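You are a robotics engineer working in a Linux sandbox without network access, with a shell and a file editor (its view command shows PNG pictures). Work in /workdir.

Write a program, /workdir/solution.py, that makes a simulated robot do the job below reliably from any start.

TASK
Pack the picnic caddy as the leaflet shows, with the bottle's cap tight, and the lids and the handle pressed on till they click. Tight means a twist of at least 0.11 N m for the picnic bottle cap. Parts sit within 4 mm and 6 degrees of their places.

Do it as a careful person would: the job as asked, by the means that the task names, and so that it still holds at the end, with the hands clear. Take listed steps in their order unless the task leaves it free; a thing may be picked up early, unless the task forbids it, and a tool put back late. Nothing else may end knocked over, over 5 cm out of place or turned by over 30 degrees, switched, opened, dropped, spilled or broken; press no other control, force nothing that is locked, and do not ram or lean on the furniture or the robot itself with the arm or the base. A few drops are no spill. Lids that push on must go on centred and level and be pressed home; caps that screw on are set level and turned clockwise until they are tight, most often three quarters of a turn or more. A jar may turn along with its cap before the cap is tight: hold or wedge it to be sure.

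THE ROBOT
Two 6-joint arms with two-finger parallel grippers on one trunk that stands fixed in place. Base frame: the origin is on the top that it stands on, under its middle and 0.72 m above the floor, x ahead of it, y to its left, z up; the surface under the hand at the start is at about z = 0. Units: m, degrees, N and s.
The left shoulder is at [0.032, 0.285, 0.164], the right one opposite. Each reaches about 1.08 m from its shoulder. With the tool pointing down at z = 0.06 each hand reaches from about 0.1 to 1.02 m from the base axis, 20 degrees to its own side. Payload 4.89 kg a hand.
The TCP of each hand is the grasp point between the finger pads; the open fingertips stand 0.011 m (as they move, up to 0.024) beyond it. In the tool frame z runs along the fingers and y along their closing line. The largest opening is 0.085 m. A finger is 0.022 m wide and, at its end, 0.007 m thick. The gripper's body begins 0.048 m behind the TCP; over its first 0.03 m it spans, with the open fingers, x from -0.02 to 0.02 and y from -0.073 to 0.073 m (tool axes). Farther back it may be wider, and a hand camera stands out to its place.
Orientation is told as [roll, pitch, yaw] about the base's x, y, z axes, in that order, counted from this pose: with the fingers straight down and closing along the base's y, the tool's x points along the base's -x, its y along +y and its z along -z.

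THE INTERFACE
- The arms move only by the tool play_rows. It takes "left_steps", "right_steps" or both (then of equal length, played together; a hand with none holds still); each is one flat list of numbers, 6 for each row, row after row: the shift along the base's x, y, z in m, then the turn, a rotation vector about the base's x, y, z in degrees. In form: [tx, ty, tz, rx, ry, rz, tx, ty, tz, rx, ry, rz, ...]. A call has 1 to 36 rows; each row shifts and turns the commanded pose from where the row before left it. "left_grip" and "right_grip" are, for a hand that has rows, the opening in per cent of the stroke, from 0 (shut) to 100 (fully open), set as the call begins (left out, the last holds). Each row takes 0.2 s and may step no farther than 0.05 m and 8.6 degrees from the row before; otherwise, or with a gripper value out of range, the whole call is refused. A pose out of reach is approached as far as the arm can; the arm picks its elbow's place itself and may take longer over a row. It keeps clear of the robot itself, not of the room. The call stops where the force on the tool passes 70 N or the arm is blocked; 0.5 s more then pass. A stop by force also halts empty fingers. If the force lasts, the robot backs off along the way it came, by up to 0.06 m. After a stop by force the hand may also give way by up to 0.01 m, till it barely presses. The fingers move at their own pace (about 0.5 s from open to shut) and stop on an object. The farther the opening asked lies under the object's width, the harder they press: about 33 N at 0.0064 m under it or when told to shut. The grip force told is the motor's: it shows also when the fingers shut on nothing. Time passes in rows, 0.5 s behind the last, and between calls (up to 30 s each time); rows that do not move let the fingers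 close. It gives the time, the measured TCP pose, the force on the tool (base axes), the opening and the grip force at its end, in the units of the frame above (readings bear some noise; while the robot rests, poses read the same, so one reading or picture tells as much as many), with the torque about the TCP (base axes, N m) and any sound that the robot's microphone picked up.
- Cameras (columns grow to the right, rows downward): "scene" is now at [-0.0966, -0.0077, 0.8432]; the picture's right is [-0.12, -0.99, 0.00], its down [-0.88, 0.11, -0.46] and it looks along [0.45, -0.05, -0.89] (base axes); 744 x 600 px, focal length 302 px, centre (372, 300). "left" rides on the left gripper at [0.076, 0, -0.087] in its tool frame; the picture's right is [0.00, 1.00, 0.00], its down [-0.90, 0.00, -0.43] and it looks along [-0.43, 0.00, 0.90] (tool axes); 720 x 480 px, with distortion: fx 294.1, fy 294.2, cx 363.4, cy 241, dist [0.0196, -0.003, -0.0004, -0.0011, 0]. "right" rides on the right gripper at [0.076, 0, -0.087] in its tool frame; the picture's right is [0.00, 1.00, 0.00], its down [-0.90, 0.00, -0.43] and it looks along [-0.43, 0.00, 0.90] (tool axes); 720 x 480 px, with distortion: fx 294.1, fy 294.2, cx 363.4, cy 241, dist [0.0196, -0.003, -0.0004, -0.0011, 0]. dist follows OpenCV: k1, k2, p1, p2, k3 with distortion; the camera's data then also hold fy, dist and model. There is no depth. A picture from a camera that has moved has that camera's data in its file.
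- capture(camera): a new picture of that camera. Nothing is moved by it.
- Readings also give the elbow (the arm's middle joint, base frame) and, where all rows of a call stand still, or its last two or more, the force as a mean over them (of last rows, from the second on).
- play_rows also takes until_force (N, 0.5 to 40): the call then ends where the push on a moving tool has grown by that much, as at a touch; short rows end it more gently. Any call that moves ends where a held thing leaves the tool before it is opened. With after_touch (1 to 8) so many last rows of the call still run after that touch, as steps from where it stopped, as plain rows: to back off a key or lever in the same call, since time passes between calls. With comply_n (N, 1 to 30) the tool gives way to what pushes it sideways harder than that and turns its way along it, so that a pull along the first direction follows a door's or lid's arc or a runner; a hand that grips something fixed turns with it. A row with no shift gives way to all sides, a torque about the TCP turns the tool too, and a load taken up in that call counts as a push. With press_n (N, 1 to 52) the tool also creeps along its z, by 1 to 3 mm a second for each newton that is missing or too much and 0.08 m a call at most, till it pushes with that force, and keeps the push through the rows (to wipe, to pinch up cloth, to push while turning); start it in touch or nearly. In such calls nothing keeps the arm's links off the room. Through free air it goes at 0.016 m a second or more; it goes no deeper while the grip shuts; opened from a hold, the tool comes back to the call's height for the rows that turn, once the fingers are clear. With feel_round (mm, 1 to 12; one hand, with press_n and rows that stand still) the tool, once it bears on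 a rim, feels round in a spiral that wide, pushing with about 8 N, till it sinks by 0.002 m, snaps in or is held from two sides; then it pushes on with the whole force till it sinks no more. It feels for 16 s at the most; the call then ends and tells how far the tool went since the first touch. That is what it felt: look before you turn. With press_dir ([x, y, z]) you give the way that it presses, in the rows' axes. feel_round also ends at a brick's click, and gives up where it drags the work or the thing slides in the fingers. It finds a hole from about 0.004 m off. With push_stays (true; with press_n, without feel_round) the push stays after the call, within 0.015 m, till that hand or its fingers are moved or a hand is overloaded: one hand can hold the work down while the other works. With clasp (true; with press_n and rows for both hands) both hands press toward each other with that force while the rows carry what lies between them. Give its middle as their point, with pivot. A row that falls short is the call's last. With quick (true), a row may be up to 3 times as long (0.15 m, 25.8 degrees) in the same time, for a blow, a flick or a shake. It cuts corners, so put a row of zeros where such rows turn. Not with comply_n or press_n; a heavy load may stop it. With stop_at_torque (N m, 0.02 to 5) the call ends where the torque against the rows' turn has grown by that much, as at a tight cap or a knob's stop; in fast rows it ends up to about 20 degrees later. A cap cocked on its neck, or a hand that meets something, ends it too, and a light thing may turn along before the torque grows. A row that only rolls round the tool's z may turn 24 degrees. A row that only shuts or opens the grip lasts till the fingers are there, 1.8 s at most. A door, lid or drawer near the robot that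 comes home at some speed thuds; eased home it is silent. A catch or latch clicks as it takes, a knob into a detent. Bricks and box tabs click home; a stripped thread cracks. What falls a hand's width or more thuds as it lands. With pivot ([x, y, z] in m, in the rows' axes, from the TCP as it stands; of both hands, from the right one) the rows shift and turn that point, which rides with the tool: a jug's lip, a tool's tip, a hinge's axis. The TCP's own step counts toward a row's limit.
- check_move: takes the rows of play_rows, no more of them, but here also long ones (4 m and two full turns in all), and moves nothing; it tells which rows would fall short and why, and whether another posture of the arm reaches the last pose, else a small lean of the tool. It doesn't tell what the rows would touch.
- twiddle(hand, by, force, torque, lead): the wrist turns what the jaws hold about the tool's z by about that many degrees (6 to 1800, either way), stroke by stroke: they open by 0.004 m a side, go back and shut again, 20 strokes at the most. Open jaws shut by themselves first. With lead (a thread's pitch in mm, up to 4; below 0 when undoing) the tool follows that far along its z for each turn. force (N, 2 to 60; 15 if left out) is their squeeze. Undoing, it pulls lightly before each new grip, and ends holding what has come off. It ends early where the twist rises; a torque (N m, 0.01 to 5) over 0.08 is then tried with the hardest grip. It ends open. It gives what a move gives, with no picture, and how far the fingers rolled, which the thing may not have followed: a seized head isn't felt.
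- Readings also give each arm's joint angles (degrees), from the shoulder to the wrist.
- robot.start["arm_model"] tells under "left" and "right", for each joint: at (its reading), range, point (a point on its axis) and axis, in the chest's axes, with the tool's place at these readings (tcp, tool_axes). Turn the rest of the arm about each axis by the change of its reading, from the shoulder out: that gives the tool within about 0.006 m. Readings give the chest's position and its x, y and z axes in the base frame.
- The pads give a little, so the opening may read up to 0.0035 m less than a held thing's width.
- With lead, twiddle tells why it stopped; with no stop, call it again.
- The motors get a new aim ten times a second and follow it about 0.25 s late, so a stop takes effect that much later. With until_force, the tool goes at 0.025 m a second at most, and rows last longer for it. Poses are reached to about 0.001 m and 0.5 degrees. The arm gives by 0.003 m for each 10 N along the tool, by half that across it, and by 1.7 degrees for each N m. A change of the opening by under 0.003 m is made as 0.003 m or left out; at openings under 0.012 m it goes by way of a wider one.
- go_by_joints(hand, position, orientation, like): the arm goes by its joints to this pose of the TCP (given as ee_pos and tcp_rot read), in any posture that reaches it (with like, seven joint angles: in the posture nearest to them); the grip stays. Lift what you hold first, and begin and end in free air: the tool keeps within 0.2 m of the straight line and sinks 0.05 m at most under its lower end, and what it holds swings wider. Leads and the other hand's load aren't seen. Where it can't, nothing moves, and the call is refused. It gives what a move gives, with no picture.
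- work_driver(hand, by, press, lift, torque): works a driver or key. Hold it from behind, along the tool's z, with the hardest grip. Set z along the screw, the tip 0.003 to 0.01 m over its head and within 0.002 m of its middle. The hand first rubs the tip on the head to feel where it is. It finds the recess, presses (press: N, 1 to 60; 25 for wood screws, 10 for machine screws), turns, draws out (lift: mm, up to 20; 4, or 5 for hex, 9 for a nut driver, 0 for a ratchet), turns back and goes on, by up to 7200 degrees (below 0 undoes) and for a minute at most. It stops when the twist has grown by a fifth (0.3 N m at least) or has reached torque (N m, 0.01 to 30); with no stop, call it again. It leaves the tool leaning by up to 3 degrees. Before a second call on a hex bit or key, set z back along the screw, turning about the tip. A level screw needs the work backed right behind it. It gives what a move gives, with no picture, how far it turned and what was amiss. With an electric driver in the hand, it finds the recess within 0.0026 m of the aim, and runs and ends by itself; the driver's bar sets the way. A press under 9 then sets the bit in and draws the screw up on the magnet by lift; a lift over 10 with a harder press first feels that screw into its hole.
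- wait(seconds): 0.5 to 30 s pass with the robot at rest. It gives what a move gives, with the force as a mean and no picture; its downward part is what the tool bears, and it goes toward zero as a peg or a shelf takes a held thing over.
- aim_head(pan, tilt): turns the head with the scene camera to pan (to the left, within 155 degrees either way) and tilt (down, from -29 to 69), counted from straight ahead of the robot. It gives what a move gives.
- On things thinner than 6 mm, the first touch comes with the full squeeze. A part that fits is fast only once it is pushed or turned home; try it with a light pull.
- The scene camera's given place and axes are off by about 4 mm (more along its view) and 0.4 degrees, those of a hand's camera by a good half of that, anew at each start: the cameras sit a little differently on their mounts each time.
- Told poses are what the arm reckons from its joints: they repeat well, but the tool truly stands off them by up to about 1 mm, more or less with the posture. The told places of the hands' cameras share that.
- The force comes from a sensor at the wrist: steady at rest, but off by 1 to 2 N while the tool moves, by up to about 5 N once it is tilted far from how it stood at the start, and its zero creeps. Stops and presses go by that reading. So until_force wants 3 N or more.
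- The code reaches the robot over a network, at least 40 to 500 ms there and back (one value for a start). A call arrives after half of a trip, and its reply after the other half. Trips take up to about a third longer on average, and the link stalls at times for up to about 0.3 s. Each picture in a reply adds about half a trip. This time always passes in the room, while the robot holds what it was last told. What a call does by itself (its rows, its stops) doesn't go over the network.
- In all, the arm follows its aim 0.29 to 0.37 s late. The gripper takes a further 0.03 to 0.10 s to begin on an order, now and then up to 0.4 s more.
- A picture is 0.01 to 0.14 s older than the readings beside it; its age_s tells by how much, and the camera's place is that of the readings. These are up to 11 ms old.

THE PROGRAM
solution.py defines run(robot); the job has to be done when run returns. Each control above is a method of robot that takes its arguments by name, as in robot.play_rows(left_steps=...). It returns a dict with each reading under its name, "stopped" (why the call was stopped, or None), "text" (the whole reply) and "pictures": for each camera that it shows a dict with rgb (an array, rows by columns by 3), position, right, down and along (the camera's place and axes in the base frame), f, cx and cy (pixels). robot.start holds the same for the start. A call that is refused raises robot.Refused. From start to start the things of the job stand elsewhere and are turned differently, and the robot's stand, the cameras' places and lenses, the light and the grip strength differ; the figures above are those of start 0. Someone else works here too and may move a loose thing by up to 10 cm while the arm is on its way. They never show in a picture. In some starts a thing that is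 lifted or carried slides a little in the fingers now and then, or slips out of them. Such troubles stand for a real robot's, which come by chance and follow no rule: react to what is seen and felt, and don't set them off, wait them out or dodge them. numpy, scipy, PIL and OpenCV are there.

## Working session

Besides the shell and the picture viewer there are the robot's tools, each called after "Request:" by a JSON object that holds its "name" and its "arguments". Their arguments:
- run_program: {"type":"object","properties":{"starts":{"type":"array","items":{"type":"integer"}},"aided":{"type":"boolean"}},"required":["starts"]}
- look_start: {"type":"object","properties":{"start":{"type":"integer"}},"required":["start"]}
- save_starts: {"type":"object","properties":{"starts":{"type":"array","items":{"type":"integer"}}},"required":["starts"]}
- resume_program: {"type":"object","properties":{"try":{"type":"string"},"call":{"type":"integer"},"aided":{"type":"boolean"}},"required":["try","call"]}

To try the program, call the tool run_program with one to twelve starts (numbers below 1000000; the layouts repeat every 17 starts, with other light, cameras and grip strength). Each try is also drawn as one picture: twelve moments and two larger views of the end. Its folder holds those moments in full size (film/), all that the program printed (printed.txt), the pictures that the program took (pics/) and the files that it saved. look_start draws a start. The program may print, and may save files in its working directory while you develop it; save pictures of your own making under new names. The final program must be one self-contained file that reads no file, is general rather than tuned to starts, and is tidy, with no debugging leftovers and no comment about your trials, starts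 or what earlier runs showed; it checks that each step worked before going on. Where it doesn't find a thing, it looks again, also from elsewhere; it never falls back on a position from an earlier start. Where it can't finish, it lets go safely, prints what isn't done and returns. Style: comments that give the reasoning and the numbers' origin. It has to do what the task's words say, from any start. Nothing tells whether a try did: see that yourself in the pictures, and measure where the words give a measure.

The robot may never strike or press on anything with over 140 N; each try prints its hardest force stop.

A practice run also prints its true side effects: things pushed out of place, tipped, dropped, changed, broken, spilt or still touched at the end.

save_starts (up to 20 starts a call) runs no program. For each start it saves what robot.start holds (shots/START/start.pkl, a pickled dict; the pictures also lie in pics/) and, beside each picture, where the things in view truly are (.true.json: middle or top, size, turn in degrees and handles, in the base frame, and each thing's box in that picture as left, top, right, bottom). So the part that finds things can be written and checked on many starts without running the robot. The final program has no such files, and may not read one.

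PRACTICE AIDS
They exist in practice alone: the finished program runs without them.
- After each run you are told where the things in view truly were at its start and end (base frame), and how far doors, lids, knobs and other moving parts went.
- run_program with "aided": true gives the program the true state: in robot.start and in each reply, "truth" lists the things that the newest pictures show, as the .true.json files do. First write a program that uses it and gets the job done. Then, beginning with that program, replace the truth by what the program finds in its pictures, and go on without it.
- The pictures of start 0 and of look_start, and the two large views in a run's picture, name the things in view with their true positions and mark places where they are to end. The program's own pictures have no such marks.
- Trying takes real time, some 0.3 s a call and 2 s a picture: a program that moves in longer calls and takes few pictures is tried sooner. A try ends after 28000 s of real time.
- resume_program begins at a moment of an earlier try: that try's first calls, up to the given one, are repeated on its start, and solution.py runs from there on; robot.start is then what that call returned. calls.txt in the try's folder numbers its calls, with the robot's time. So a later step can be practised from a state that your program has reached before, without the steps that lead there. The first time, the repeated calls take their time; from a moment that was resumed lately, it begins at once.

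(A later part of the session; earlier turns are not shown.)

Request:
{"name": "run_program", "arguments": {"starts": [205,208,7], "aided": true}}

```text
start 205: the program ran to its end; ended at 1696 s after 1057 calls; force stops 0; side effects: none; picture: runs/040_start205/film.png
truly, at the start (base frame, m): picnic caddy middle [0.409, -0.218, 0.018], turned -178.0 degrees; small picnic tub middle [0.12, -0.075, 0.025], turned 101.0 degrees; medium picnic tub middle [0.349, 0.121, 0.03], turned -72.0 degrees; large picnic tub middle [0.421, 0.303, 0.035], turned 23.0 degrees; picnic bottle middle [0.581, -0.327, 0.083], turned -168.0 degrees; picnic beaker middle [0.175, -0.519, 0.034], turned 170.0 degrees; picnic beaker middle [0.52, -0.04, 0.034], turned -69.0 degrees; picnic fork middle [0.283, -0.556, 0.074], turned -90.0 degrees; picnic spoon middle [0.278, -0.504, 0.073], turned -90.0 degrees; small tub lid middle [0.47, 0.098, 0.007], turned -95.0 degrees; medium tub lid middle [0.328, -0.052, 0.007], turned -73.0 degrees; large tub lid middle [0.253, 0.118, 0.007], turned 6.0 degrees; picnic bottle cap middle [0.182, -0.323, 0.011], turned -147.0 degrees; caddy handle middle [0.42, -0.55, 0.108], turned -90.0 degrees; leaflet middle [0.681, 0.017, 0.133], turned -91.0 degrees; picnic gift box middle [0.71, -0.7, 0.105], turned -86.0 degrees
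truly, at the end (base frame, m): picnic caddy middle [0.408, -0.218, 0.018], turned -177.0 degrees; small picnic tub middle [0.488, -0.171, 0.031], turned -80.0 degrees; medium picnic tub middle [0.407, -0.174, 0.036], turned -90.0 degrees; large picnic tub middle [0.328, -0.178, 0.041], turned -24.0 degrees; picnic bottle middle [0.491, -0.254, 0.089], turned -173.0 degrees; picnic beaker middle [0.331, -0.26, 0.077], turned -68.0 degrees; picnic beaker middle [0.33, -0.26, 0.04], turned -126.0 degrees; picnic fork middle [0.432, -0.267, 0.075], turned -177.0 degrees; picnic spoon middle [0.389, -0.269, 0.074], turned -177.0 degrees; small tub lid middle [0.488, -0.171, 0.053], turned -73.0 degrees; medium tub lid middle [0.407, -0.174, 0.063], turned -41.0 degrees; large tub lid middle [0.328, -0.178, 0.073], turned -12.0 degrees; picnic bottle cap middle [0.491, -0.254, 0.165], turned -95.0 degrees; caddy handle middle [0.408, -0.218, 0.11], turned -177.0 degrees
Setback: the spoon has slipped out of the fingers.
Setback: cannot find the spoon.
Setback: the right arm was stopped on its way: stopped in row 8 (right hand): the held thing left the tool; the commanded pose is now the measured one.
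The caddy is packed.
calls 1057 shots 169 sim 1696s real 1520s

start 208: the program ran to its end; ended at 1431 s after 747 calls; force stops 0; side effects: none; picture: runs/040_start208/film.png
truly, at the start (base frame, m): picnic caddy middle [0.395, 0.264, 0.018], turned -6.0 degrees; small picnic tub middle [0.17, 0.254, 0.025], turned 141.0 degrees; medium picnic tub middle [0.428, 0.574, 0.03], turned 4.0 degrees; large picnic tub middle [0.304, 0.6, 0.035], turned -153.0 degrees; picnic bottle middle [0.568, 0.073, 0.083], turned -24.0 degrees; picnic beaker middle [0.143, 0.08, 0.034], turned 9.0 degrees; picnic beaker middle [0.44, 0.058, 0.034], turned 38.0 degrees; picnic fork middle [0.282, -0.156, 0.074], turned -90.0 degrees; picnic spoon middle [0.278, -0.104, 0.073], turned -90.0 degrees; small tub lid middle [0.307, 0.402, 0.007], turned 172.0 degrees; medium tub lid middle [0.201, 0.382, 0.007], turned 106.0 degrees; large tub lid middle [0.111, 0.553, 0.007], turned -154.0 degrees; picnic bottle cap middle [0.14, -0.112, 0.011], turned -34.0 degrees; caddy handle middle [0.42, -0.15, 0.108], turned -90.0 degrees; leaflet middle [0.664, 0.384, 0.133], turned -86.0 degrees
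truly, at the end (base frame, m): picnic caddy middle [0.395, 0.264, 0.018], turned -6.0 degrees; medium picnic tub middle [0.392, 0.222, 0.036], turned 69.0 degrees; large picnic tub middle [0.471, 0.213, 0.041], turned 152.0 degrees; picnic bottle middle [0.32, 0.311, 0.089], turned 44.0 degrees; picnic beaker middle [0.48, 0.297, 0.04], turned 124.0 degrees; picnic beaker middle [0.48, 0.297, 0.077], turned 63.0 degrees; picnic fork middle [0.378, 0.316, 0.075], turned -6.0 degrees; picnic spoon middle [0.422, 0.312, 0.074], turned -6.0 degrees; small tub lid middle [0.312, 0.229, 0.053], turned -61.0 degrees; medium tub lid middle [0.392, 0.222, 0.063], turned 50.0 degrees; large tub lid middle [0.471, 0.213, 0.073], turned 70.0 degrees; picnic bottle cap middle [0.32, 0.311, 0.165], turned -29.0 degrees; caddy handle middle [0.395, 0.264, 0.11], turned -5.0 degrees
Setback: the small lid was not between the fingers.
The caddy is packed.
calls 747 shots 109 sim 1430s real 1308s

start 7: the program ran to its end; ended at 1165 s after 592 calls; force stops 0; side effects: none; picture: runs/040_start7/film.png
truly, at the start (base frame, m): picnic caddy middle [0.316, -0.027, 0.018], turned 175.0 degrees; small picnic tub middle [0.401, 0.105, 0.025], turned 163.0 degrees; medium picnic tub middle [0.507, 0.244, 0.03], turned 52.0 degrees; large picnic tub middle [0.531, -0.044, 0.035], turned 55.0 degrees; picnic bottle middle [0.516, -0.259, 0.083], turned 32.0 degrees; picnic beaker middle [0.334, 0.204, 0.034], turned -5.0 degrees; picnic fork middle [0.282, -0.356, 0.074], turned -90.0 degrees; picnic spoon middle [0.278, -0.304, 0.073], turned -90.0 degrees; small tub lid middle [0.402, 0.32, 0.007], turned -59.0 degrees; medium tub lid middle [0.312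, 0.333, 0.007], turned -178.0 degrees; large tub lid middle [0.121, 0.158, 0.007], turned -29.0 degrees; picnic bottle cap middle [0.499, -0.345, 0.011], turned 43.0 degrees; caddy handle middle [0.42, -0.35, 0.108], turned -90.0 degrees; leaflet middle [0.679, 0.253, 0.133], turned -94.0 degrees; picnic gift box middle [0.71, -0.5, 0.105], turned -86.0 degrees
truly, at the end (base frame, m): picnic caddy middle [0.316, -0.027, 0.018], turned 175.0 degrees; small picnic tub middle [0.4, 0.008, 0.031], turned -61.0 degrees; medium picnic tub middle [0.32, 0.016, 0.036], turned 28.0 degrees; large picnic tub middle [0.24, 0.023, 0.041], turned 60.0 degrees; picnic bottle middle [0.393, -0.073, 0.089], turned 29.0 degrees; picnic beaker middle [0.233, -0.059, 0.077], turned -179.0 degrees; picnic beaker middle [0.232, -0.059, 0.04], turned -10.0 degrees; picnic fork middle [0.333, -0.079, 0.075], turned 175.0 degrees; picnic spoon middle [0.29, -0.076, 0.074], turned 175.0 degrees; small tub lid middle [0.4, 0.008, 0.053], turned 176.0 degrees; medium tub lid middle [0.32, 0.016, 0.063], turned -153.0 degrees; large tub lid middle [0.24, 0.023, 0.073], turned -33.0 degrees; picnic bottle cap middle [0.393, -0.073, 0.165], turned 47.0 degrees; caddy handle middle [0.316, -0.027, 0.11], turned 175.0 degrees
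The caddy is packed.
calls 592 shots 92 sim 1164s real 1023s
```

```bash
cd /workdir && for d in runs/040*; do echo "-- $d"; grep -E "^== pack the (spoon|fork|handle)|FOOLED|swing|short|SETBACK|heard|^== " $d/log.txt | awk '/^==/{on=($0~/spoon|fork|handle/); if(on)printf "\n%s:",$NF; next} !on{next} /FOOLED/{printf " F%.1f",$2} /swing/{c+=$2; printf " s%.1f",c} /FOOLED/{c=0} /short/{gsub(/[\[\]]/," "); printf " z%.0f",$4} /SETBACK/{printf " !!%s",$0} /heard/{printf " (heard)"}'; echo; done
```

```text
-- runs/040_start205

spoon: !!SETBACK the spoon has slipped out of the fingers !!SETBACK cannot find the spoon (heard) !!SETBACK the right arm was stopped on its way: stopped in row 8 (right hand): the held thing left the tool; the commanded pose is now the measured one
spoon: F3.9 z11 F-4.8 z29 z-1 F3.1 z28 z30 z30 z30 z30 z30 z30 z30 z30 z30 z30 z30 z30 z30 z30 z30 s-0.5 z30 s0.5 z30 s-1.0 z0
fork: F-4.0 z30 z30 z30 z30 z30 z30 z30 z30 z30 z30 z30 z30 z30 z30 z30 z30 s-0.5 z30 s0.5 z30 s-1.0 z30 s1.0 z30 s-1.5 z30 s1.5 z30 s-2.0 z30 s2.0 z30 s-2.5 z30 s2.5 z30 s-3.0 z30 s3.0 z30 s-3.5 z30 s3.5 z30 s-4.0 z29 s4.0 z31 s-4.5 z29 s4.5 z1
handle: F3.3 z29 z30 z30 z30 z30 z30 z30 z30 z30 z30 z30 z30 z30 z30 z30 z31 s-0.5 z29 s0.5 z30 s-1.0 z30 s1.0 z30 s-1.5 z30 s1.5 z30 s-2.0 z31 s2.0 z29 s-2.5 z4 (heard)
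-- runs/040_start208

spoon: F-2.0 z0
fork: F-4.3 z30 z30 z30 z30 z30 z30 z30 z30 z30 z30 z30 z30 z30 z30 z30 z30 s-0.5 z30 s0.5 z30 s-1.0 z30 s1.0 z30 s-1.5 z30 s1.5 z30 s-2.0 z30 s2.0 z30 s-2.5 z30 s2.5 z30 s-3.0 z30 s3.0 z30 s-3.5 z29 s3.5 z30 s-4.0 z30 s4.0 z0
handle: F3.9 z29 z30 z30 z30 z30 z30 z30 z30 z30 z30 z30 z30 z31 z29 z30 z30 s-0.5 z30 s0.5 z30 s-1.0 z30 s1.0 z30 s-1.5 z30 s1.5 z30 s-2.0 z31 s2.0 z29 s-2.5 z4 (heard)
-- runs/040_start7

spoon: F-2.4 z30 z30 z30 z30 z30 z30 z30 z30 z30 z30 z30 z30 z30 z30 z30 z30 s-0.5 z30 s0.5 z0
fork: F-2.9 z0
handle: F2.9 z29 z30 z30 z30 z30 z30 z30 z30 z31 z29 z30 z31 z29 z31 z30 z29 s-0.5 z30 s0.5 z30 s-1.0 z30 s1.0 z30 s-1.5 z4 (heard)
```

```bash
cd /workdir; awk '/== pack the spoon/{c++} c==1' runs/040_start205/log.txt | grep -vE "capture|fit " | cut -c1-190 | (head -16; echo ...; tail -16); echo; awk '/== pack the small lid/{c++} c==1' runs/040_start208/log.txt | cut -c1-190 | head -30
```

```text
== pack the spoon
   plan right lean 0 cost 0.74
#216 t=432 play_ r n=2 {'right_grip': 100.0} p=[ 332.7 -255.7  166.8] F=[-0.8 -1.5 -0.7] T=[ 0.14 -0.1  -0.01] w=85.2/0   
#218 t=440 play_ r n=36  p=[ 276.9 -501.8  190.3] F=[ 0.4 -0.1  0.2] T=[ 0.02  0.07 -0.02] w=85.2/0   
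#219 t=441 play_ r n=2  p=[ 276.5 -502.7  190.3] F=[ 0.6 -0.1  0.4] T=[ 0.02  0.11 -0.02] w=85.2/0   
#221 t=442 play_ r n=3  p=[ 275.8 -502.6  175.7] F=[ 0.3 -0.6  0.6] T=[ 0.08  0.04 -0.01] w=85.2/0   
#223 t=445 play_ r n=10 {'until_force': 6, 'right_grip': 32.941} p=[ 276.  -502.9  134.9] F=[ 0.3 -0.3  0.9] T=[0.04 0.05 0.  ] w=28.3/0   
#224 t=447 play_ r n=2 {'right_grip': 0.0} p=[ 276.1 -502.9  135. ] F=[ 1.2 -0.2  0.6] T=[0.01 0.01 0.  ] w=5.5/40   
#225 t=449 play_ r n=8  p=[ 276.3 -503.1  190.1] F=[ 0.5 -0.9 -0.5] T=[ 0.12  0.07 -0.01] w=1.2/36   
SETBACK the spoon has slipped out of the fingers
#227 t=451 play_ r n=7  p=[ 340.4 -527.4  250.2] F=[ 0.1 -0.6 -0.1] T=[ 0.08  0.03 -0.02] w=1.2/36   
#230 t=456 play_ r n=21  p=[ 339.6 -527.6  300.7] F=[ 0.  -0.3 -0.3] T=[ 0.06  0.   -0.01] w=1.2/35   
#233 t=462 play_ r n=21  p=[ 339.7 -526.9  250.2] F=[ 0.6 -0.6  0.7] T=[ 0.1   0.08 -0.01] w=1.2/35   
   search ['spoon'] 3 2s []
   offers [(0.11, 'spoon', [410.0, -577.0, 66.0], 14), (0.11, 'spoon', [411.0, -581.0, 54.0], 47), (0.09, 'spoon', [411.0, -576.0, 50.0], 48), (0.07, 'spoon', [408.0, -569.0, 65.0], 10)]
#236 t=471 play_ l n=32  p=[ 224.9 -280.8  369.8] F=[ 0.8  1.1 -0.3] T=[-0.14  0.1  -0.03] w=53.5/0   
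...

== pack the small lid
   plan left lean 15 cost 2.53
#499 t=975 play_ l n=2 {'left_grip': 100.0} p=[470.5 213.2 131.3] F=[ 0.2 -0.5 -0.4] T=[0.13 0.   0.01] w=85.3/0   
#501 t=979 play_ l n=15  p=[308.  405.1  81.7] F=[ 0.2 -0.4 -0.6] T=[0.08 0.04 0.  ] w=85.3/0   
#502 capture left shot84
     fit small lid d=[ 0.35 -0.02  0.  ] r=[0. 0. 0.] share=0.70 n=58 err=[ 0.  -0.5 -0.5]
     fit small lid d=[-0.    0.15  0.  ] r=[0. 0. 0.] share=0.72 n=58 err=[-0.3 -0.3 -0.5]
#503 t=981 play_ l n=3  p=[307.8 404.9  66.7] F=[ 0.3 -0.6 -0.5] T=[ 0.1   0.03 -0.02] w=85.3/0   
#504 capture left shot85
     fit small lid d=[ 0.08 -0.16  0.  ] r=[0. 0. 0.] share=0.75 n=58 err=[-0.2 -0.5 -0.5]
     fit small lid d=[ 0.05 -0.08  0.  ] r=[0. 0. 0.] share=0.75 n=58 err=[-0.3 -0.4 -0.5]
#505 t=984 play_ l n=9 {'until_force': 6, 'left_grip': 83.529} p=[307.6 404.9  26.6] F=[ 0.4 -0.6 -0.7] T=[ 0.09  0.05 -0.01] w=71.2/0   
#506 t=986 play_ l n=2 {'left_grip': 48.235} p=[307.6 404.9  26.6] F=[ 0.5 -0.7 -0.5] T=[ 0.09  0.07 -0.01] w=41.1/0   
#507 t=988 play_ l n=2 {'left_grip': 83.529} p=[307.6 404.9  26.6] F=[ 0.6 -0.8 -0.5] T=[ 0.12  0.07 -0.03] w=71.2/0   
#508 t=990 play_ l n=6  p=[308.2 404.5  81.7] F=[ 0.3 -0.5 -1.1] T=[ 0.06  0.06 -0.03] w=71.2/0   
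SETBACK the small lid was not between the fingers
#510 t=993 play_ l n=8  p=[359.6 397.8 249.7] F=[ 0.2 -0.5 -0.4] T=[0.1  0.   0.01] w=71.2/0   
#511 capture left shot86
#513 t=999 play_ l n=21  p=[359.2 397.6 300. ] F=[ 0.  -0.6 -0.6] T=[ 0.13 -0.03 -0.01] w=71.2/0   
#514 capture left shot87
#516 t=1005 play_ l n=21  p=[359.2 397.9 249.1] F=[ 0.1 -0.8 -0.1] T=[ 0.14 -0.01  0.01] w=71.2/0   
#517 capture left shot88
   search ['small lid'] 3 0s [('small lid', array([397., 430.,   7.]), 0)]
   offers [(0.55, 'small lid', [397.0, 430.0, 7.0], 0)]
```

```bash
cd /workdir && awk '/== pack the spoon/{c++} c==1' runs/040_start205/log.txt | grep -vE "capture|fit " | cut -c1-200 | tail -14; awk '/== pack the spoon/{c++} c==2' runs/040_start205/log.txt | grep -E "plan|stopover|short|FOOL" | head -8; awk '/== pack the spoon/{c++} c==1' runs/040_start205/log.txt | grep -m3 -n "capture"; grep -h -A1 "'right_grip': 0.0}\|'left_grip': 0.0}" runs/031*/log.txt runs/039*/log.txt runs/040*/log.txt | grep -oE "w=[0-9.]+/[0-9]+" | paste - - | awk '{print $1">"$2}' | sort | uniq -c | sort -k2 | awk '{printf "%s x%s; ",$2,$1}'
```

```text
#346 t=642 play_ l n=18  p=[281.9 732.4 370.1] F=[0.6 0.4 0.1] T=[-0.06  0.07  0.  ] w=53.5/0   
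#349 t=646 play_ l n=18  p=[281.9 732.5 369.8] F=[ 0.5  0.4 -0.1] T=[-0.04  0.07  0.  ] w=53.5/0   
   search ['spoon'] 4 0s []
#354 t=649 play_ r n=18  p=[ 282.8 -733.1  369.8] F=[ 0.1 -0.4  0.3] T=[ 0.06  0.02 -0.02] w=0.0/31 STOP stopped in row 8 (right hand): the held thing left the tool; {'heard': 'thud'} 
SETBACK the right arm was stopped on its way: stopped in row 8 (right hand): the held thing left the tool; the commanded pose is now the measured one
#358 t=654 play_ l n=18  p=[282.3 732.4 369.3] F=[0.2 0.9 0.3] T=[-0.11  0.02 -0.02] w=53.5/0   
#361 t=658 play_ l n=18  p=[282.5 732.6 371.1] F=[0.1 0.9 0.4] T=[-0.13  0.02 -0.03] w=53.5/0   
#364 t=663 play_ l n=18  p=[282.6 732.5 369.5] F=[0.4 0.9 0.5] T=[-0.13  0.06 -0.01] w=53.5/0   
   search ['spoon'] 4 0s []
#367 t=666 play_ r n=9  p=[ 282.9 -733.   369.6] F=[ 0.1 -0.8  0.2] T=[ 0.11  0.01 -0.02] w=0.0/31   
#370 t=670 play_ r n=18  p=[ 282.1 -732.8  370.5] F=[ 0.3 -0.7  0.2] T=[ 0.09  0.05 -0.03] w=0.0/32   
#373 t=675 play_ r n=18  p=[ 282.2 -732.9  370.1] F=[ 0.5 -0.7  0.5] T=[ 0.09  0.06 -0.02] w=0.0/32   
#376 t=679 play_ r n=18  p=[ 282.4 -733.1  369.6] F=[ 0.6 -0.7  0.3] T=[ 0.1   0.08 -0.01] w=0.0/31   
   search ['spoon'] 8 2s [('spoon', array([ 364., -663.,    3.]), 90)]
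   plan right lean -90 cost 4.11
   FOOLED 3.885990664101831
   stopover [231.5 240.    2.5] 89.99999999999999
   short [ 0.03  0.07 10.86]
   plan left lean 50 cost 6.49
   FOOLED -4.849765534201305
   stopover [ 408.99 -218.35    6.34] 1.4787793334710982e-06
   short [ 0.13  0.94 28.85]
6:#220 capture right shot55
14:#222 capture right shot56
26:#228 capture right shot57
w=0.0/32>w=0.0/31 x1; w=0.0/34>w=0.0/34 x1; w=3.9/35>w=3.9/34 x1; w=3.9/35>w=3.9/36 x1; w=3.9/36>w=3.9/36 x1; w=3.9/38>w=3.9/38 x1; w=4.0/30>w=4.0/30 x1; w=4.0/31>w=4.0/30 x1; w=4.0/34>w=4.0/34 x1; w=4.1/30>w=4.1/30 x1; w=4.1/39>w=4.1/39 x2; w=5.4/32>w=5.4/32 x1; w=5.5/36>w=5.5/35 x1; w=5.5/37>w=5.5/38 x1; w=5.5/40>w=1.2/36 x1; w=5.5/40>w=5.5/41 x1; w=5.5/41>w=5.5/41 x1; w=5.6/32>w=5.6/32 x1; w=5.6/32>w=5.6/33 x1; w=5.7/36>w=5.7/37 x1; w=5.7/38>w=5.7/38 x1; w=5.7/40>w=5.7/39 x1; 
```

```bash
cd /workdir && ls && grep -n "def track" -A48 src/85_handle.py
```

```text
__pycache__
build.py
dev
lg
lgs
mont.py
pics
runs
shots
sm
solution.py
src
src_bak10
src_bak9
start0
33:    def track(self):
34-        """Lets the part's model follow the tool; the fingers tell whether it is still there."""
35-        self.part.pose = self.arms.tool(self.hand) @ self.within
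36-        if self.arms.opening(self.hand) < self.width - 0.003:
37-            self.table.hold = None
38-            raise self.table.lose(self.part, "has slipped out of the fingers", self.seat)
39-
40-    def move(self, pose, step, **options):
41-        """Takes the part straight to this pose; a round one keeps its turn about its own axis."""
42-        if self.part.is_round:
43-            tilt = Rotation.align_vectors(pose[:3, 2], self.part.pose[:3, 2])[0]
44-            pose = frame(pose[:3, 3], tilt.as_matrix() @ self.part.pose[:3, :3])
45-        stopped = self.arms.straight(self.hand, pose @ np.linalg.inv(self.within), step, **options)
46-        self.track()
47-        return stopped
48-
49-    def lower(self, spot, depth):
50-        """Lowers the part's foot toward a spot that lies so deep behind a rim, and tells whether it bore.
51-        Friction leaves the wrist half a degree off, which is up to 2 mm at a long part's foot.
52-        So on the way to the rim the foot is set right again and again, by shifts alone."""
53-        for height in (depth + 0.008, depth + 0.005, depth + 0.002):
54-            if self.move(frame(spot + height * UP, self.part.pose[:3, :3]), 0.002, until_force=4):
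55-                return True
56-        return bool(self.move(shifted(self.part.pose, -(depth + 0.01) * UP), 0.002, until_force=4))
57-
58-    def inspect(self, view):
59-        """Measures how the part sits in the fingers. Mostly that is as it was taken, within the
60-        doubts of that moment; a wider search is believed only where it fits clearly better."""
61-        tool = self.arms.tool(self.hand)
62-        pads = tool @ self.pads
63-        self.part.pose = tool @ self.taken
64-        near = [2.0, 1.0, 0.3, 0.1, 0.2, 0] if self.part.is_round else [2.0, 1.0, 0.3, 1.5, 1.0, 0.3]
65-        if not is_level(self.origin.pose):  # the way it lay was less well known than that it stood
66-            near = np.maximum(near, [0, 0, 1.5, 0.5, 1.5, 0.5])
67-        pose, share, _ = fit(self.part, [view], self.table.things, near, (6, 4, 2, 1.5), pads)
68-        if self.part.is_round:  # a flat part is seen edge on, which does not tell how far it has slid
69-            wide = np.maximum(near, [4, 0, 4, 0, 5, 0])
70-            slid, slid_share, _ = fit(self.part, [view], self.table.things, wide, (14, 9, 6, 4, 2, 1.5), pads)
71-            if slid_share > share + 0.2:
72-                pose = slid
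73-                self.taken = np.linalg.inv(tool) @ pose
74-        self.part.pose, self.within = pose, np.linalg.inv(tool) @ pose
75-
76-    def carry(self, seat):
77-        """Carries the part to over its seat, with the wrist turned to where there is most room."""
78-        spins = np.arange(0, 360, 10) if self.part.is_round else [0]
79-        tools = np.array([seat.pose @ frame(axes=rot_z(spin)) @ np.linalg.inv(self.within) for spin in spins])
80-        others = [thing for thing in self.table.things if thing is not self.part]
81-        strain = pose_strain(self.hand, others, self.arms.capsules(self.hand), tools,
```

```bash
cd /workdir && cat src/85_handle.py
```

```text
# ======================================================================================
# Taking a part and setting it down
# ======================================================================================
class Seat:
    """A place for a part: its pose in the frame of its host, or of the table if that is None, and
    how deep it goes in or on. The final one is where the leaflet shows it."""

    def __init__(self, host, local, depth=0.025, final=False):
        self.host, self.local, self.depth, self.final = host, local, depth, final
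        self.rise = depth + 0.055  # from so high the camera sees half of the mouth past the part

    @property
    def pose(self):
        return self.host.pose @ self.local if self.host else self.local

    def holds(self, part):
        return lean_of(part.pose) < 5 and np.linalg.norm((part.pose - self.pose)[:3, 3]) < 0.004


class Hold:
    """A part in a hand, on its way to a seat."""

    def __init__(self, table, plan, seat):
        self.table, self.arms, self.seat = table, table.arms, seat
        self.hand, self.part, self.grip = plan.hand, plan.part, plan.grip
        self.within = np.linalg.inv(self.arms.tool(self.hand)) @ self.part.pose
        self.taken = self.within  # how it sat when it was taken, or after it last slid
        self.width, self.origin = self.arms.opening(self.hand), Seat(None, self.part.pose)
        self.pads = frame((tip_reach(self.width) - 0.008) * UP)  # where they press, in the tool's frame

    def track(self):
        """Lets the part's model follow the tool; the fingers tell whether it is still there."""
        self.part.pose = self.arms.tool(self.hand) @ self.within
        if self.arms.opening(self.hand) < self.width - 0.003:
            self.table.hold = None
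            raise self.table.lose(self.part, "has slipped out of the fingers", self.seat)

    def move(self, pose, step, **options):
        """Takes the part straight to this pose; a round one keeps its turn about its own axis."""
        if self.part.is_round:
            tilt = Rotation.align_vectors(pose[:3, 2], self.part.pose[:3, 2])[0]
            pose = frame(pose[:3, 3], tilt.as_matrix() @ self.part.pose[:3, :3])
        stopped = self.arms.straight(self.hand, pose @ np.linalg.inv(self.within), step, **options)
        self.track()
        return stopped

    def lower(self, spot, depth):
        """Lowers the part's foot toward a spot that lies so deep behind a rim, and tells whether it bore.
        Friction leaves the wrist half a degree off, which is up to 2 mm at a long part's foot.
        So on the way to the rim the foot is set right again and again, by shifts alone."""
        for height in (depth + 0.008, depth + 0.005, depth + 0.002):
            if self.move(frame(spot + height * UP, self.part.pose[:3, :3]), 0.002, until_force=4):
                return True
        return bool(self.move(shifted(self.part.pose, -(depth + 0.01) * UP), 0.002, until_force=4))

    def inspect(self, view):
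        """Measures how the part sits in the fingers. Mostly that is as it was taken, within the
        doubts of that moment; a wider search is believed only where it fits clearly better."""
        tool = self.arms.tool(self.hand)
        pads = tool @ self.pads
        self.part.pose = tool @ self.taken
        near = [2.0, 1.0, 0.3, 0.1, 0.2, 0] if self.part.is_round else [2.0, 1.0, 0.3, 1.5, 1.0, 0.3]
        if not is_level(self.origin.pose):  # the way it lay was less well known than that it stood
            near = np.maximum(near, [0, 0, 1.5, 0.5, 1.5, 0.5])
        pose, share, _ = fit(self.part, [view], self.table.things, near, (6, 4, 2, 1.5), pads)
        if self.part.is_round:  # a flat part is seen edge on, which does not tell how far it has slid
            wide = np.maximum(near, [4, 0, 4, 0, 5, 0])
            slid, slid_share, _ = fit(self.part, [view], self.table.things, wide, (14, 9, 6, 4, 2, 1.5), pads)
            if slid_share > share + 0.2:
                pose = slid
                self.taken = np.linalg.inv(tool) @ pose
        self.part.pose, self.within = pose, np.linalg.inv(tool) @ pose

    def carry(self, seat):
        """Carries the part to over its seat, with the wrist turned to where there is most room."""
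        spins = np.arange(0, 360, 10) if self.part.is_round else [0]
        tools = np.array([seat.pose @ frame(axes=rot_z(spin)) @ np.linalg.inv(self.within) for spin in spins])
        others = [thing for thing in self.table.things if thing is not self.part]
        strain = pose_strain(self.hand, others, self.arms.capsules(self.hand), tools,
                             [(0.004, self.grip.release), (seat.rise, self.grip.width)])  # pads may skim the table
        over = solve_joints(self.hand, [shifted(tool, seat.rise * UP) for tool in tools])[0]
        home = solve_joints(self.hand, tools)[0]
        costs = smoothed(strain) + abs(over - self.arms.joints(self.hand)).max(1) / 900
        if not any(self.table.go(self.hand, over[i], home[i]) for i in np.argsort(costs)[:12] if np.isfinite(costs[i])):
            raise Setback(f"there is no way to carry the {self.part.kind} to its place")

    def aim(self, seat):
        """Brings the part square over its seat. Both are measured by the same camera, so that what
        it and the arm are off by drops out: the part from high up, where nothing hides its foot,
        and the caddy until two looks in a row agree."""
        self.lift(seat.rise - self.short(seat))
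        view = self.arms.look(self.hand)
        self.inspect(view)
        self.table.see_caddy(view)
        if seat.host is not self.table.caddy:
            self.table.see_packed([view], seat.host)
        for _ in range(4):
            before = seat.pose
            self.move(shifted(before, (seat.depth + 0.015) * UP), 0.006, until_force=8)
            self.table.see_caddy(self.arms.look(self.hand))
            if np.linalg.norm((seat.pose - before)[:2, 3]) < 0.0015:
                return
        raise Setback("the caddy does not keep still")

    def is_over(self, seat):
        return abs(self.part.pose - seat.pose)[:2].max() < 0.02

    def short(self, seat):
        """How far the part is from being home, if it has not slid in the fingers."""
        return (self.part.pose - seat.pose)[2, 3]

    def goes_in(self, seat, aside=0.0):
        """Lowers the part so far aside of its seat, and tells whether it got home; else it is lifted clear."""
        self.lower(seat.pose[:3, 3] + aside, seat.depth)
        if 0.003 < self.short(seat) < seat.depth - 0.006:  # stuck; drawn out, it could take its host along
            self.move(shifted(self.part.pose, -seat.depth * UP), 0.002, until_force=12)
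        if self.short(seat) < 0.4 * seat.depth:
            return True
        if self.short(seat) < seat.depth - 0.006 and not self.part.is_round:
            # It may be home and have slid a long way in the fingers. A touch beside the slot will tell.
            self.lift(seat.rise - self.short(seat))
            self.lower(apply(seat.pose, [0, 0.005, 0]), seat.depth)
        if self.short(seat) > seat.depth - 0.006:
            # Its foot stands on the rim, which tells how far it has slid in the fingers.
            slide = frame(self.arms.tool(self.hand)[2, :3] * (seat.depth - self.short(seat)))
            self.taken, self.within = slide @ self.taken, slide @ self.within
            self.track()
        self.lift(seat.depth + 0.012 - self.short(seat))
        return False

    def swing(self, seat, degrees):
        """Supposes that the part has swung between the pads by so much more, and sets it upright for that."""
        self.within = self.pads @ frame(axes=rot_y(degrees)) @ np.linalg.inv(self.pads) @ self.within
        self.move(shifted(seat.pose, (seat.depth + 0.012) * UP), 0.004, until_force=8)

    def insert(self, seat):
        """Puts the part into its seat: twice by sight, then by trying a spiral of spots round
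        that, about as far apart as the part has play. Sliding about would only drag the work."""
        pitch = 0.0008 if self.part.is_round else 0.00055
        for count in (1, 15):
            self.aim(seat)
            # The golden angle spreads the spots evenly.
            if any(self.goes_in(seat, rot_z(137.5 * i) @ [pitch * np.sqrt(i), 0, 0]) for i in range(count)):
                return
        if not self.part.is_round:
            # The camera hardly sees a flat part swing between the pads. So swings of up to 6 degrees
            # are tried, either way by turns; half a degree is a fork's 1 mm of play.
            self.aim(seat)
            for i in range(1, 25):
                self.swing(seat, 0.5 * i * (-1) ** i)
                if self.goes_in(seat):
                    return
            self.swing(seat, -6)
        raise Setback(f"the {self.part.kind} does not go into its place")

    def lift(self, height):
        if height > 0.005:
            self.move(shifted(self.part.pose, height * UP), 0.008)

    def let_go(self):
        self.arms.set_opening(self.hand, self.grip.release)
        self.table.hold = None
        if self.grip.by_edges:  # straight up, fingers beside a stem would catch its head
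            self.arms.straight(self.hand, self.arms.tool(self.hand) @ frame(-0.025 * UP), 0.008)
        self.arms.straight(self.hand, shifted(self.arms.tool(self.hand), HOVER * UP))

    def set_down(self, seat):
        """Leaves the part in a seat that is not its final one."""
        self.seat = seat
        if not self.is_over(seat):
            self.carry(seat)
        if seat.host:
            self.insert(seat)
        else:
            self.move(shifted(seat.pose, (seat.depth + 0.015) * UP), 0.006, until_force=8)
            if not self.lower(seat.pose[:3, 3], seat.depth):
                raise Setback(f"there is nothing under the {self.part.kind} to set it on")
        self.part.pose = frame([*self.part.pose[:2, 3], seat.pose[2, 3]], seat.pose[:3, :3])
        self.let_go()


def come_over(table, plans, rise):
    """Carries out the best of the plans that has paths as far as just over its part, and gives it
    with the tool's pose at the part set right by what the camera shows from there."""
    arms = table.arms
    for plan in sorted(plans, key=lambda plan: plan.cost + 0.4 * sum(map(plan.is_like, table.tried)))[:24]:
        part, hand = plan.part, plan.hand
        if find_paths(plan, table.things, {side: arms.joints(side) for side in HANDS}, rise):
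            arms.follow(table.sweep(OTHER[hand]), plan.park)
            arms.set_opening(hand, STROKE)
            if arms.allows(hand, np.vstack([plan.approach, plan.onward[0]]), plan.onward):
                break
    else:
        return None
    table.tried.append(plan)
    arms.follow(table.sweep(hand), plan.approach)
    tool_on_part = np.linalg.inv(part.pose) @ plan.pick
    for look in range(5):  # two looks in a row have to agree, since someone may be moving the part
        before, view = part.middle, arms.look(hand)
        if part in table.packed:
            table.see_caddy(view)
            table.see_packed([view], part)
        else:
            table.see_loose(view, part)
        plan.pick = part.pose @ tool_on_part
        if look and np.linalg.norm(part.middle - before) < 0.0015:
            return plan
        arms.straight(hand, shifted(plan.pick, (HOVER - 0.015) * UP), 0.008)
    raise Setback(f"the {part.kind} does not keep still")


def close_on(table, plan):
    """Goes down from over the part and grips it; if that fails, goes up again."""
    arms, hand, grip = table.arms, plan.hand, plan.grip
    stopped = arms.straight(hand, plan.pick, 0.005, grip.approach, until_force=6)
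    if stopped and (arms.tool(hand) - plan.pick)[2, 3] > 0.002:  # less than that is a touch of the table
        fault = "is not as it seemed: the fingers met something"
    else:
        if grip.by_edges and not stopped:  # fingertips that do not skim the table ride over a thin part
            arms.straight(hand, shifted(plan.pick, -0.004 * UP), 0.0007, until_force=3)
        arms.set_opening(hand, max(grip.width - 0.008, 0))  # 6.4 mm under the width gives the full squeeze
        if -0.0035 < arms.opening(hand) - grip.width < 0.002:
            return
        fault = "was not between the fingers"
        arms.set_opening(hand, grip.approach)
    arms.straight(hand, shifted(plan.pick, HOVER * UP))
    raise table.lose(plan.part, fault)


def take(table, parts, seat, choices=None):
    """Takes whichever of the parts is easiest to bring to the seat, and tells whether any could be."""
    plans = [plan for part in parts for plan in transfer_plans(table.things, part, seat.pose, seat.rise, choices)]
    plan = come_over(table, plans, seat.rise)
    if plan is not None:
        close_on(table, plan)
        table.hold = Hold(table, plan, seat)
        table.hold.lift(HOVER)
    return plan is not None


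def reach(table, part, most_lean=45):
    """Brings a hand over a part that is to stay where it is, as plumb as there is room for."""
    choices = [grip for grip in GRIPS[part.kind] if abs(grip.lean) <= most_lean and not grip.by_edges]
    return come_over(table, transfer_plans(table.things, part, part.pose, HOVER, choices), HOVER)


def touch_top(arms, hand, part):
    """Lowers the shut fingertips onto the middle of a part, and tells whether they met its top."""
    axes = arms.tool(hand)[:3, :3]
    touch = frame(apply(part.pose, part.height * UP) - tip_reach(0) * axes[:, 2], axes)
    arms.straight(hand, shifted(touch, 0.025 * UP), 0.008, 0.0)
    return bool(arms.straight(hand, shifted(touch, -0.006 * UP), 0.002, until_force=4))


def feel_which_way_up(table, part):
    """A tub is open at its top and a lid or cap is shut there; if the fingertips find it
    otherwise, the part stands on its head."""
    turned_over = frame(part.height * UP, rot_y(180))
    if lean_of(part.pose) > 90:
        part.pose = part.pose @ turned_over
    plan = reach(table, part, 0)
    if plan is not None:
        if touch_top(table.arms, plan.hand, part) == (part.kind in TUBS):
            part.pose = part.pose @ turned_over
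        table.arms.straight(plan.hand, shifted(plan.pick, HOVER * UP))
        table.unsure.remove(part.kind)


def free_spots(things, ground, count):
    """Spots on the ground that both hands reach, with the most room round them."""
    grid = np.stack(np.meshgrid(np.arange(0.2, 0.61, 0.02), np.arange(-0.3, 0.51, 0.02), 0.02), -1).reshape(-1, 3)
    inside = np.array([cv2.pointPolygonTest(ground, spot[:2], True) for spot in grid])
    # Close to its own footing an arm is clumsy, and close to the table's edge a part could roll off.
    room = np.min([room_at(grid, things, 0.3), room_at(grid, []) / 2, inside], axis=0)
    spots = []
    for _ in range(count):
        spots.append(grid[room.argmax(), :2])
        room[np.linalg.norm(grid[:, :2] - spots[-1], axis=1) < 0.13] = -1
    return spots


def stopovers(table, part, seat):
    """Yields places where a part can be left for a fresh grip that leads on to its seat, each with
    the grips to take it there: upright ones, then ones on its side. Cutlery does not stand on the
    table, but the handle's slot holds it."""
    others = [thing for thing in table.things if thing is not part]
    spots = free_spots(others, table.ground, 5)

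    def on_table(rests, yaws):
        poses = placed(rests, np.array([[*spot, yaw, index] for spot in spots for yaw in yaws
                                        for index in range(len(rests))]))
        return [Seat(None, pose) for pose in poses
                if all(thing.distance(apply(pose, part.skin)).min() > 0.02 for thing in others)]

    def leads_to(stop, goals):
        return any(transfer_plans(others, Thing(part.kind, stop.pose), goal.pose, goal.rise) for goal in goals)

    def within_reach(stops, choices):
        return (stop for stop in stops if transfer_plans(others, part, stop.pose, stop.rise, choices))

    if part.is_round:
        upright = on_table([np.eye(4)], [0])
    else:
        upright = [Seat(table.caddy, frame(WELL_FLOOR * UP, rot_z(turn)), CADDY_TOP - WELL_FLOOR)
                   for turn in (0, 180) if part.kind != "handle"]
    upright = [stop for stop in upright if leads_to(stop, [seat])]
    yield from ((stop, None) for stop in within_reach(upright, None))
    picks = sorted(transfer_plans(others, part, part.pose, HOVER, any_grips(part)), key=lambda plan: plan.cost)
    choices = list(dict.fromkeys(plan.grip for plan in picks))[:6]
    goals = upright[:2] + [seat] * (part.kind not in table.unsure)
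    lying = on_table([rest for rest in resting_poses(part.kind, FALLEN) if not is_level(rest)], np.arange(0, 360, 45))
    if choices:
        yield from ((stop, choices) for stop in within_reach(lying, choices) if leads_to(stop, goals))


def fetch(table, kind, seat):
    """Takes a part of this kind with a grip that will do for its seat. One that lies badly is
    first set down elsewhere, as often as it takes to turn it the right way up."""
    for _ in range(5):
        parts = [part for part in table.loose if part.kind == kind]
        part = min(parts, key=lambda part: lean_of(part.pose))
        if kind in table.unsure and is_level(part.pose):
            feel_which_way_up(table, part)
        if kind not in table.unsure and take(table, parts, seat):
            return
        stops = itertools.islice(stopovers(table, part, seat), 10)  # where ten have no path, none has
        stop = next((stop for stop, choices in stops if take(table, [part], stop, choices)), None)
        if stop is None:
            break
        table.hold.set_down(stop)
    raise Impasse(f"there is no way to take the {kind}")
```

```bash
cd /workdir && ls runs | tail -15; cat sm; grep -n "def lose" -A30 src/80_table.py
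```

```text
036_start5
037_start10
037_start13
037_start17
037_start7
038_start204
038_start205
038_start206
038_start207
038_start208
038_start209
039_start205
040_start205
040_start208
040_start7
#!/bin/bash
# sm run : one line per step
for d in runs/$1*; do echo "-- $d"; sed 's/  */ /g; s/\[ /[/g; s/ \]/]/g; s/'"'"'//g' $d/log.txt | awk '
/^==/ {if(l) print l; l=$0; sub(/== (pack )?(the )?/,"",l); next}
/^ plan/ {l=l" <"substr($2,1,1)$4">"; next}
/^ short/ {gsub(/[\[\]]/,""); l=l" z"int($4+($4>0?0.5:-0.5)); next}
/^ cap turned/ {l=l" "int($3)($NF=="None"?"":"!"); next}
/feel_round/ {l=l" FEEL"}
/heard: / {match($0,/heard: [a-z, ]*/); h=substr($0,RSTART+7,RLENGTH-7); f=""; if(match($0,/press_n: [0-9]*/)) f="@"substr($0,RSTART+9,RLENGTH-9); l=l" ("h f")"}
/leant on/ {l=l" LEANT"}
/left the tool/ {l=l" LEFT"}
/^DROP / {l=l" DROP"; next}
/^ stopover/ {l=l" =>"int($NF); next}
/^SETBACK/ {l=l" !!"substr($0,9,60)}
END {print l}' | paste -sd';' | fold -w 2000; done
126:    def lose(self, thing, reason, seat=None):
127-        """Gives up a thing's place; the search for it will begin where it was last. One that
128-        was on its way to a seat has fallen."""
129-        self.lost.append((thing, seat))
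130-        self.packed.pop(thing, None)
131-        self.loose = [other for other in self.loose if other is not thing]
132-        if seat and thing.kind in ENDS_ALIKE:
133-            self.unsure.add(thing.kind)
134-        return Setback(f"the {thing.kind} {reason}")
135-
136-    def see_loose(self, view, part):
137-        """Corrects a loose part's pose from a close view. A wide search can take one edge of a
138-        rim for the other, so a narrow one competes with it. In a wide slot a part leans either way."""
139-        others = [thing for thing in self.things if thing is not part]
140-        starts = [part.pose @ nudge(np.array([0, 0, 0, lean, 0, 0])) for lean in ([0, -6, 6] if in_rack(part) else [0])]
141-        pose, share, _ = max((settle(Thing(part.kind, start), [view], others, reaches) for start in starts
142-                              for reaches in ((10, 6, 3, 2, 1.5), (3, 2, 1.5))), key=lambda found: found[1])
143-        # In a slot nobody can push it about, and edge on it hardly shows; the fingers will tell.
144-        if share < LEAST_SHARE and not in_rack(part):
145-            raise self.lose(part, "is not where it was")
146-        if share > LEAST_SHARE / 2:
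147-            part.pose = pose
148-
149-    def see_packed(self, views, part):
150-        """Corrects a packed part's pose from close views, and tells whether they show it."""
151-        doubt = [1.5, 1.5, 0.3, 0.2, 0.2, 0] if part.is_round else [0.3, 0.3, 0.3, 1.5, 0.3, 1]
152-        pose, share, count = fit(part, views, self.things, doubt, (5, 3, 2, 1.5))
153-        # Steel mirrors the caddy: little of its outline shows, and the middle of its well is the better guess.
154-        if share > LEAST_SHARE and count > 40 and part.kind not in TUBS:
155-            self.put(part, pose)
156-        return share > LEAST_SHARE / 2 and count > 20
```

```bash
cd /workdir && grep -n -i "spoon" runs/040_start205/log.txt | head -20; grep -n "spoon" src/20_parts.py src/40_plan.py src/90_job.py | head -30
```

```text
19:   search ['gift box', 'caddy', 'leaflet', 'bottle', 'handle', 'spoon', 'fork'] 8 24s (6, 'least', [(0.3, 'gift box'), (0.34, 'leaflet'), (0.36, 'bottle')])
73:   search ['gift box', 'leaflet', 'caddy', 'bottle', 'cap', 'beaker', 'beaker', 'spoon', 'fork', 'small tub', 'medium tub', 'large tub', 'small lid', 'medium lid', 'large lid', 'handle'] 32 78s (16, 'least', [(0.46, 'leaflet'), (0.52, 'bottle'), (0.55, 'spoon')])
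247:== pack the spoon
253:     fit spoon d=[ 0.   -0.44 -0.  ] r=[0.1  0.   2.28] share=0.54 n=65 err=[-0.6  0.8  0.5]
254:     fit spoon d=[ 0.   -0.44 -0.  ] r=[ 0.11 -0.    2.29] share=0.54 n=65 err=[-0.6  0.8  0.5]
255:     fit spoon d=[-0.03 -6.3  -0.09] r=[ 2.98  0.   -0.85] share=0.21 n=65 err=[0.7 0.8 0.7]
256:     fit spoon d=[ 0.   -1.03 -0.  ] r=[ 0.13 -0.    0.01] share=0.06 n=65 err=[5.9 0.5 0.3]
257:     fit spoon d=[-0.12  6.84 -0.34] r=[-5.69  0.    2.05] share=0.54 n=65 err=[-0.5  0.9  0.5]
258:     fit spoon d=[-0.    2.33 -0.  ] r=[-0.26 -0.    0.02] share=0.08 n=65 err=[-5.   1.   0.2]
261:     fit spoon d=[-0.   0.2 -0. ] r=[-0.04 -0.    1.04] share=0.54 n=65 err=[-0.4  0.8  0.5]
262:     fit spoon d=[-0.   0.2 -0. ] r=[-0.05  0.    1.04] share=0.54 n=65 err=[-0.4  0.8  0.5]
263:     fit spoon d=[-0.01 -6.28 -0.1 ] r=[ 3.09 -0.   -0.35] share=0.20 n=65 err=[0.3 0.8 0.7]
264:     fit spoon d=[ 0.   -0.75 -0.  ] r=[ 0.24 -0.    0.06] share=0.06 n=65 err=[5.8 0.8 0.3]
265:     fit spoon d=[ 0.02  7.09 -0.15] r=[-3.83  0.   -0.55] share=0.38 n=65 err=[-0.7  0.8  0.7]
266:     fit spoon d=[-0.    0.09 -0.  ] r=[-0.06  0.    0.02] share=0.02 n=65 err=[-7.7  0.8 -0.1]
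270:SETBACK the spoon has slipped out of the fingers
277:   search ['spoon'] 3 2s []
278:   offers [(0.11, 'spoon', [410.0, -577.0, 66.0], 14), (0.11, 'spoon', [411.0, -581.0, 54.0], 47), (0.09, 'spoon', [411.0, -576.0, 50.0], 48), (0.07, 'spoon', [408.0, -569.0, 65.0], 10)]
285:   search ['spoon'] 6 4s []
286:   offers [(0.22, 'spoon', [344.0, -543.0, 142.0], 13), (0.21, 'spoon', [344.0, -543.0, 141.0], 13), (0.15, 'spoon', [346.0, -545.0, 141.0], 12), (0.15, 'spoon', [346.0, -550.0, 120.0], 13)]
src/20_parts.py:84:    "spoon": [Solid(False, [(6, 2.5, 0), (6, 2.5, 70), (4, 2, 98)]),
src/20_parts.py:97:FLAT = ("fork", "spoon", "handle")
src/20_parts.py:99:PARTS = ["bottle", "cap", "beaker", "beaker", "spoon", "fork", *TUBS, *LIDS, "handle"]  # in the leaflet's order
src/20_parts.py:105:SLOTS = {"fork": (-22, 50, 6.5, 3.03), "spoon": (22, 50, 6.5, 3.03), "handle": (0, 0, 15.5, 4.35)}
src/40_plan.py:58:    "spoon": top_grips(6, 106, (0, 10, 20, 30), BY_FACES) + edge_grips(12, 50, (40, 50, 60), 0.8),
```

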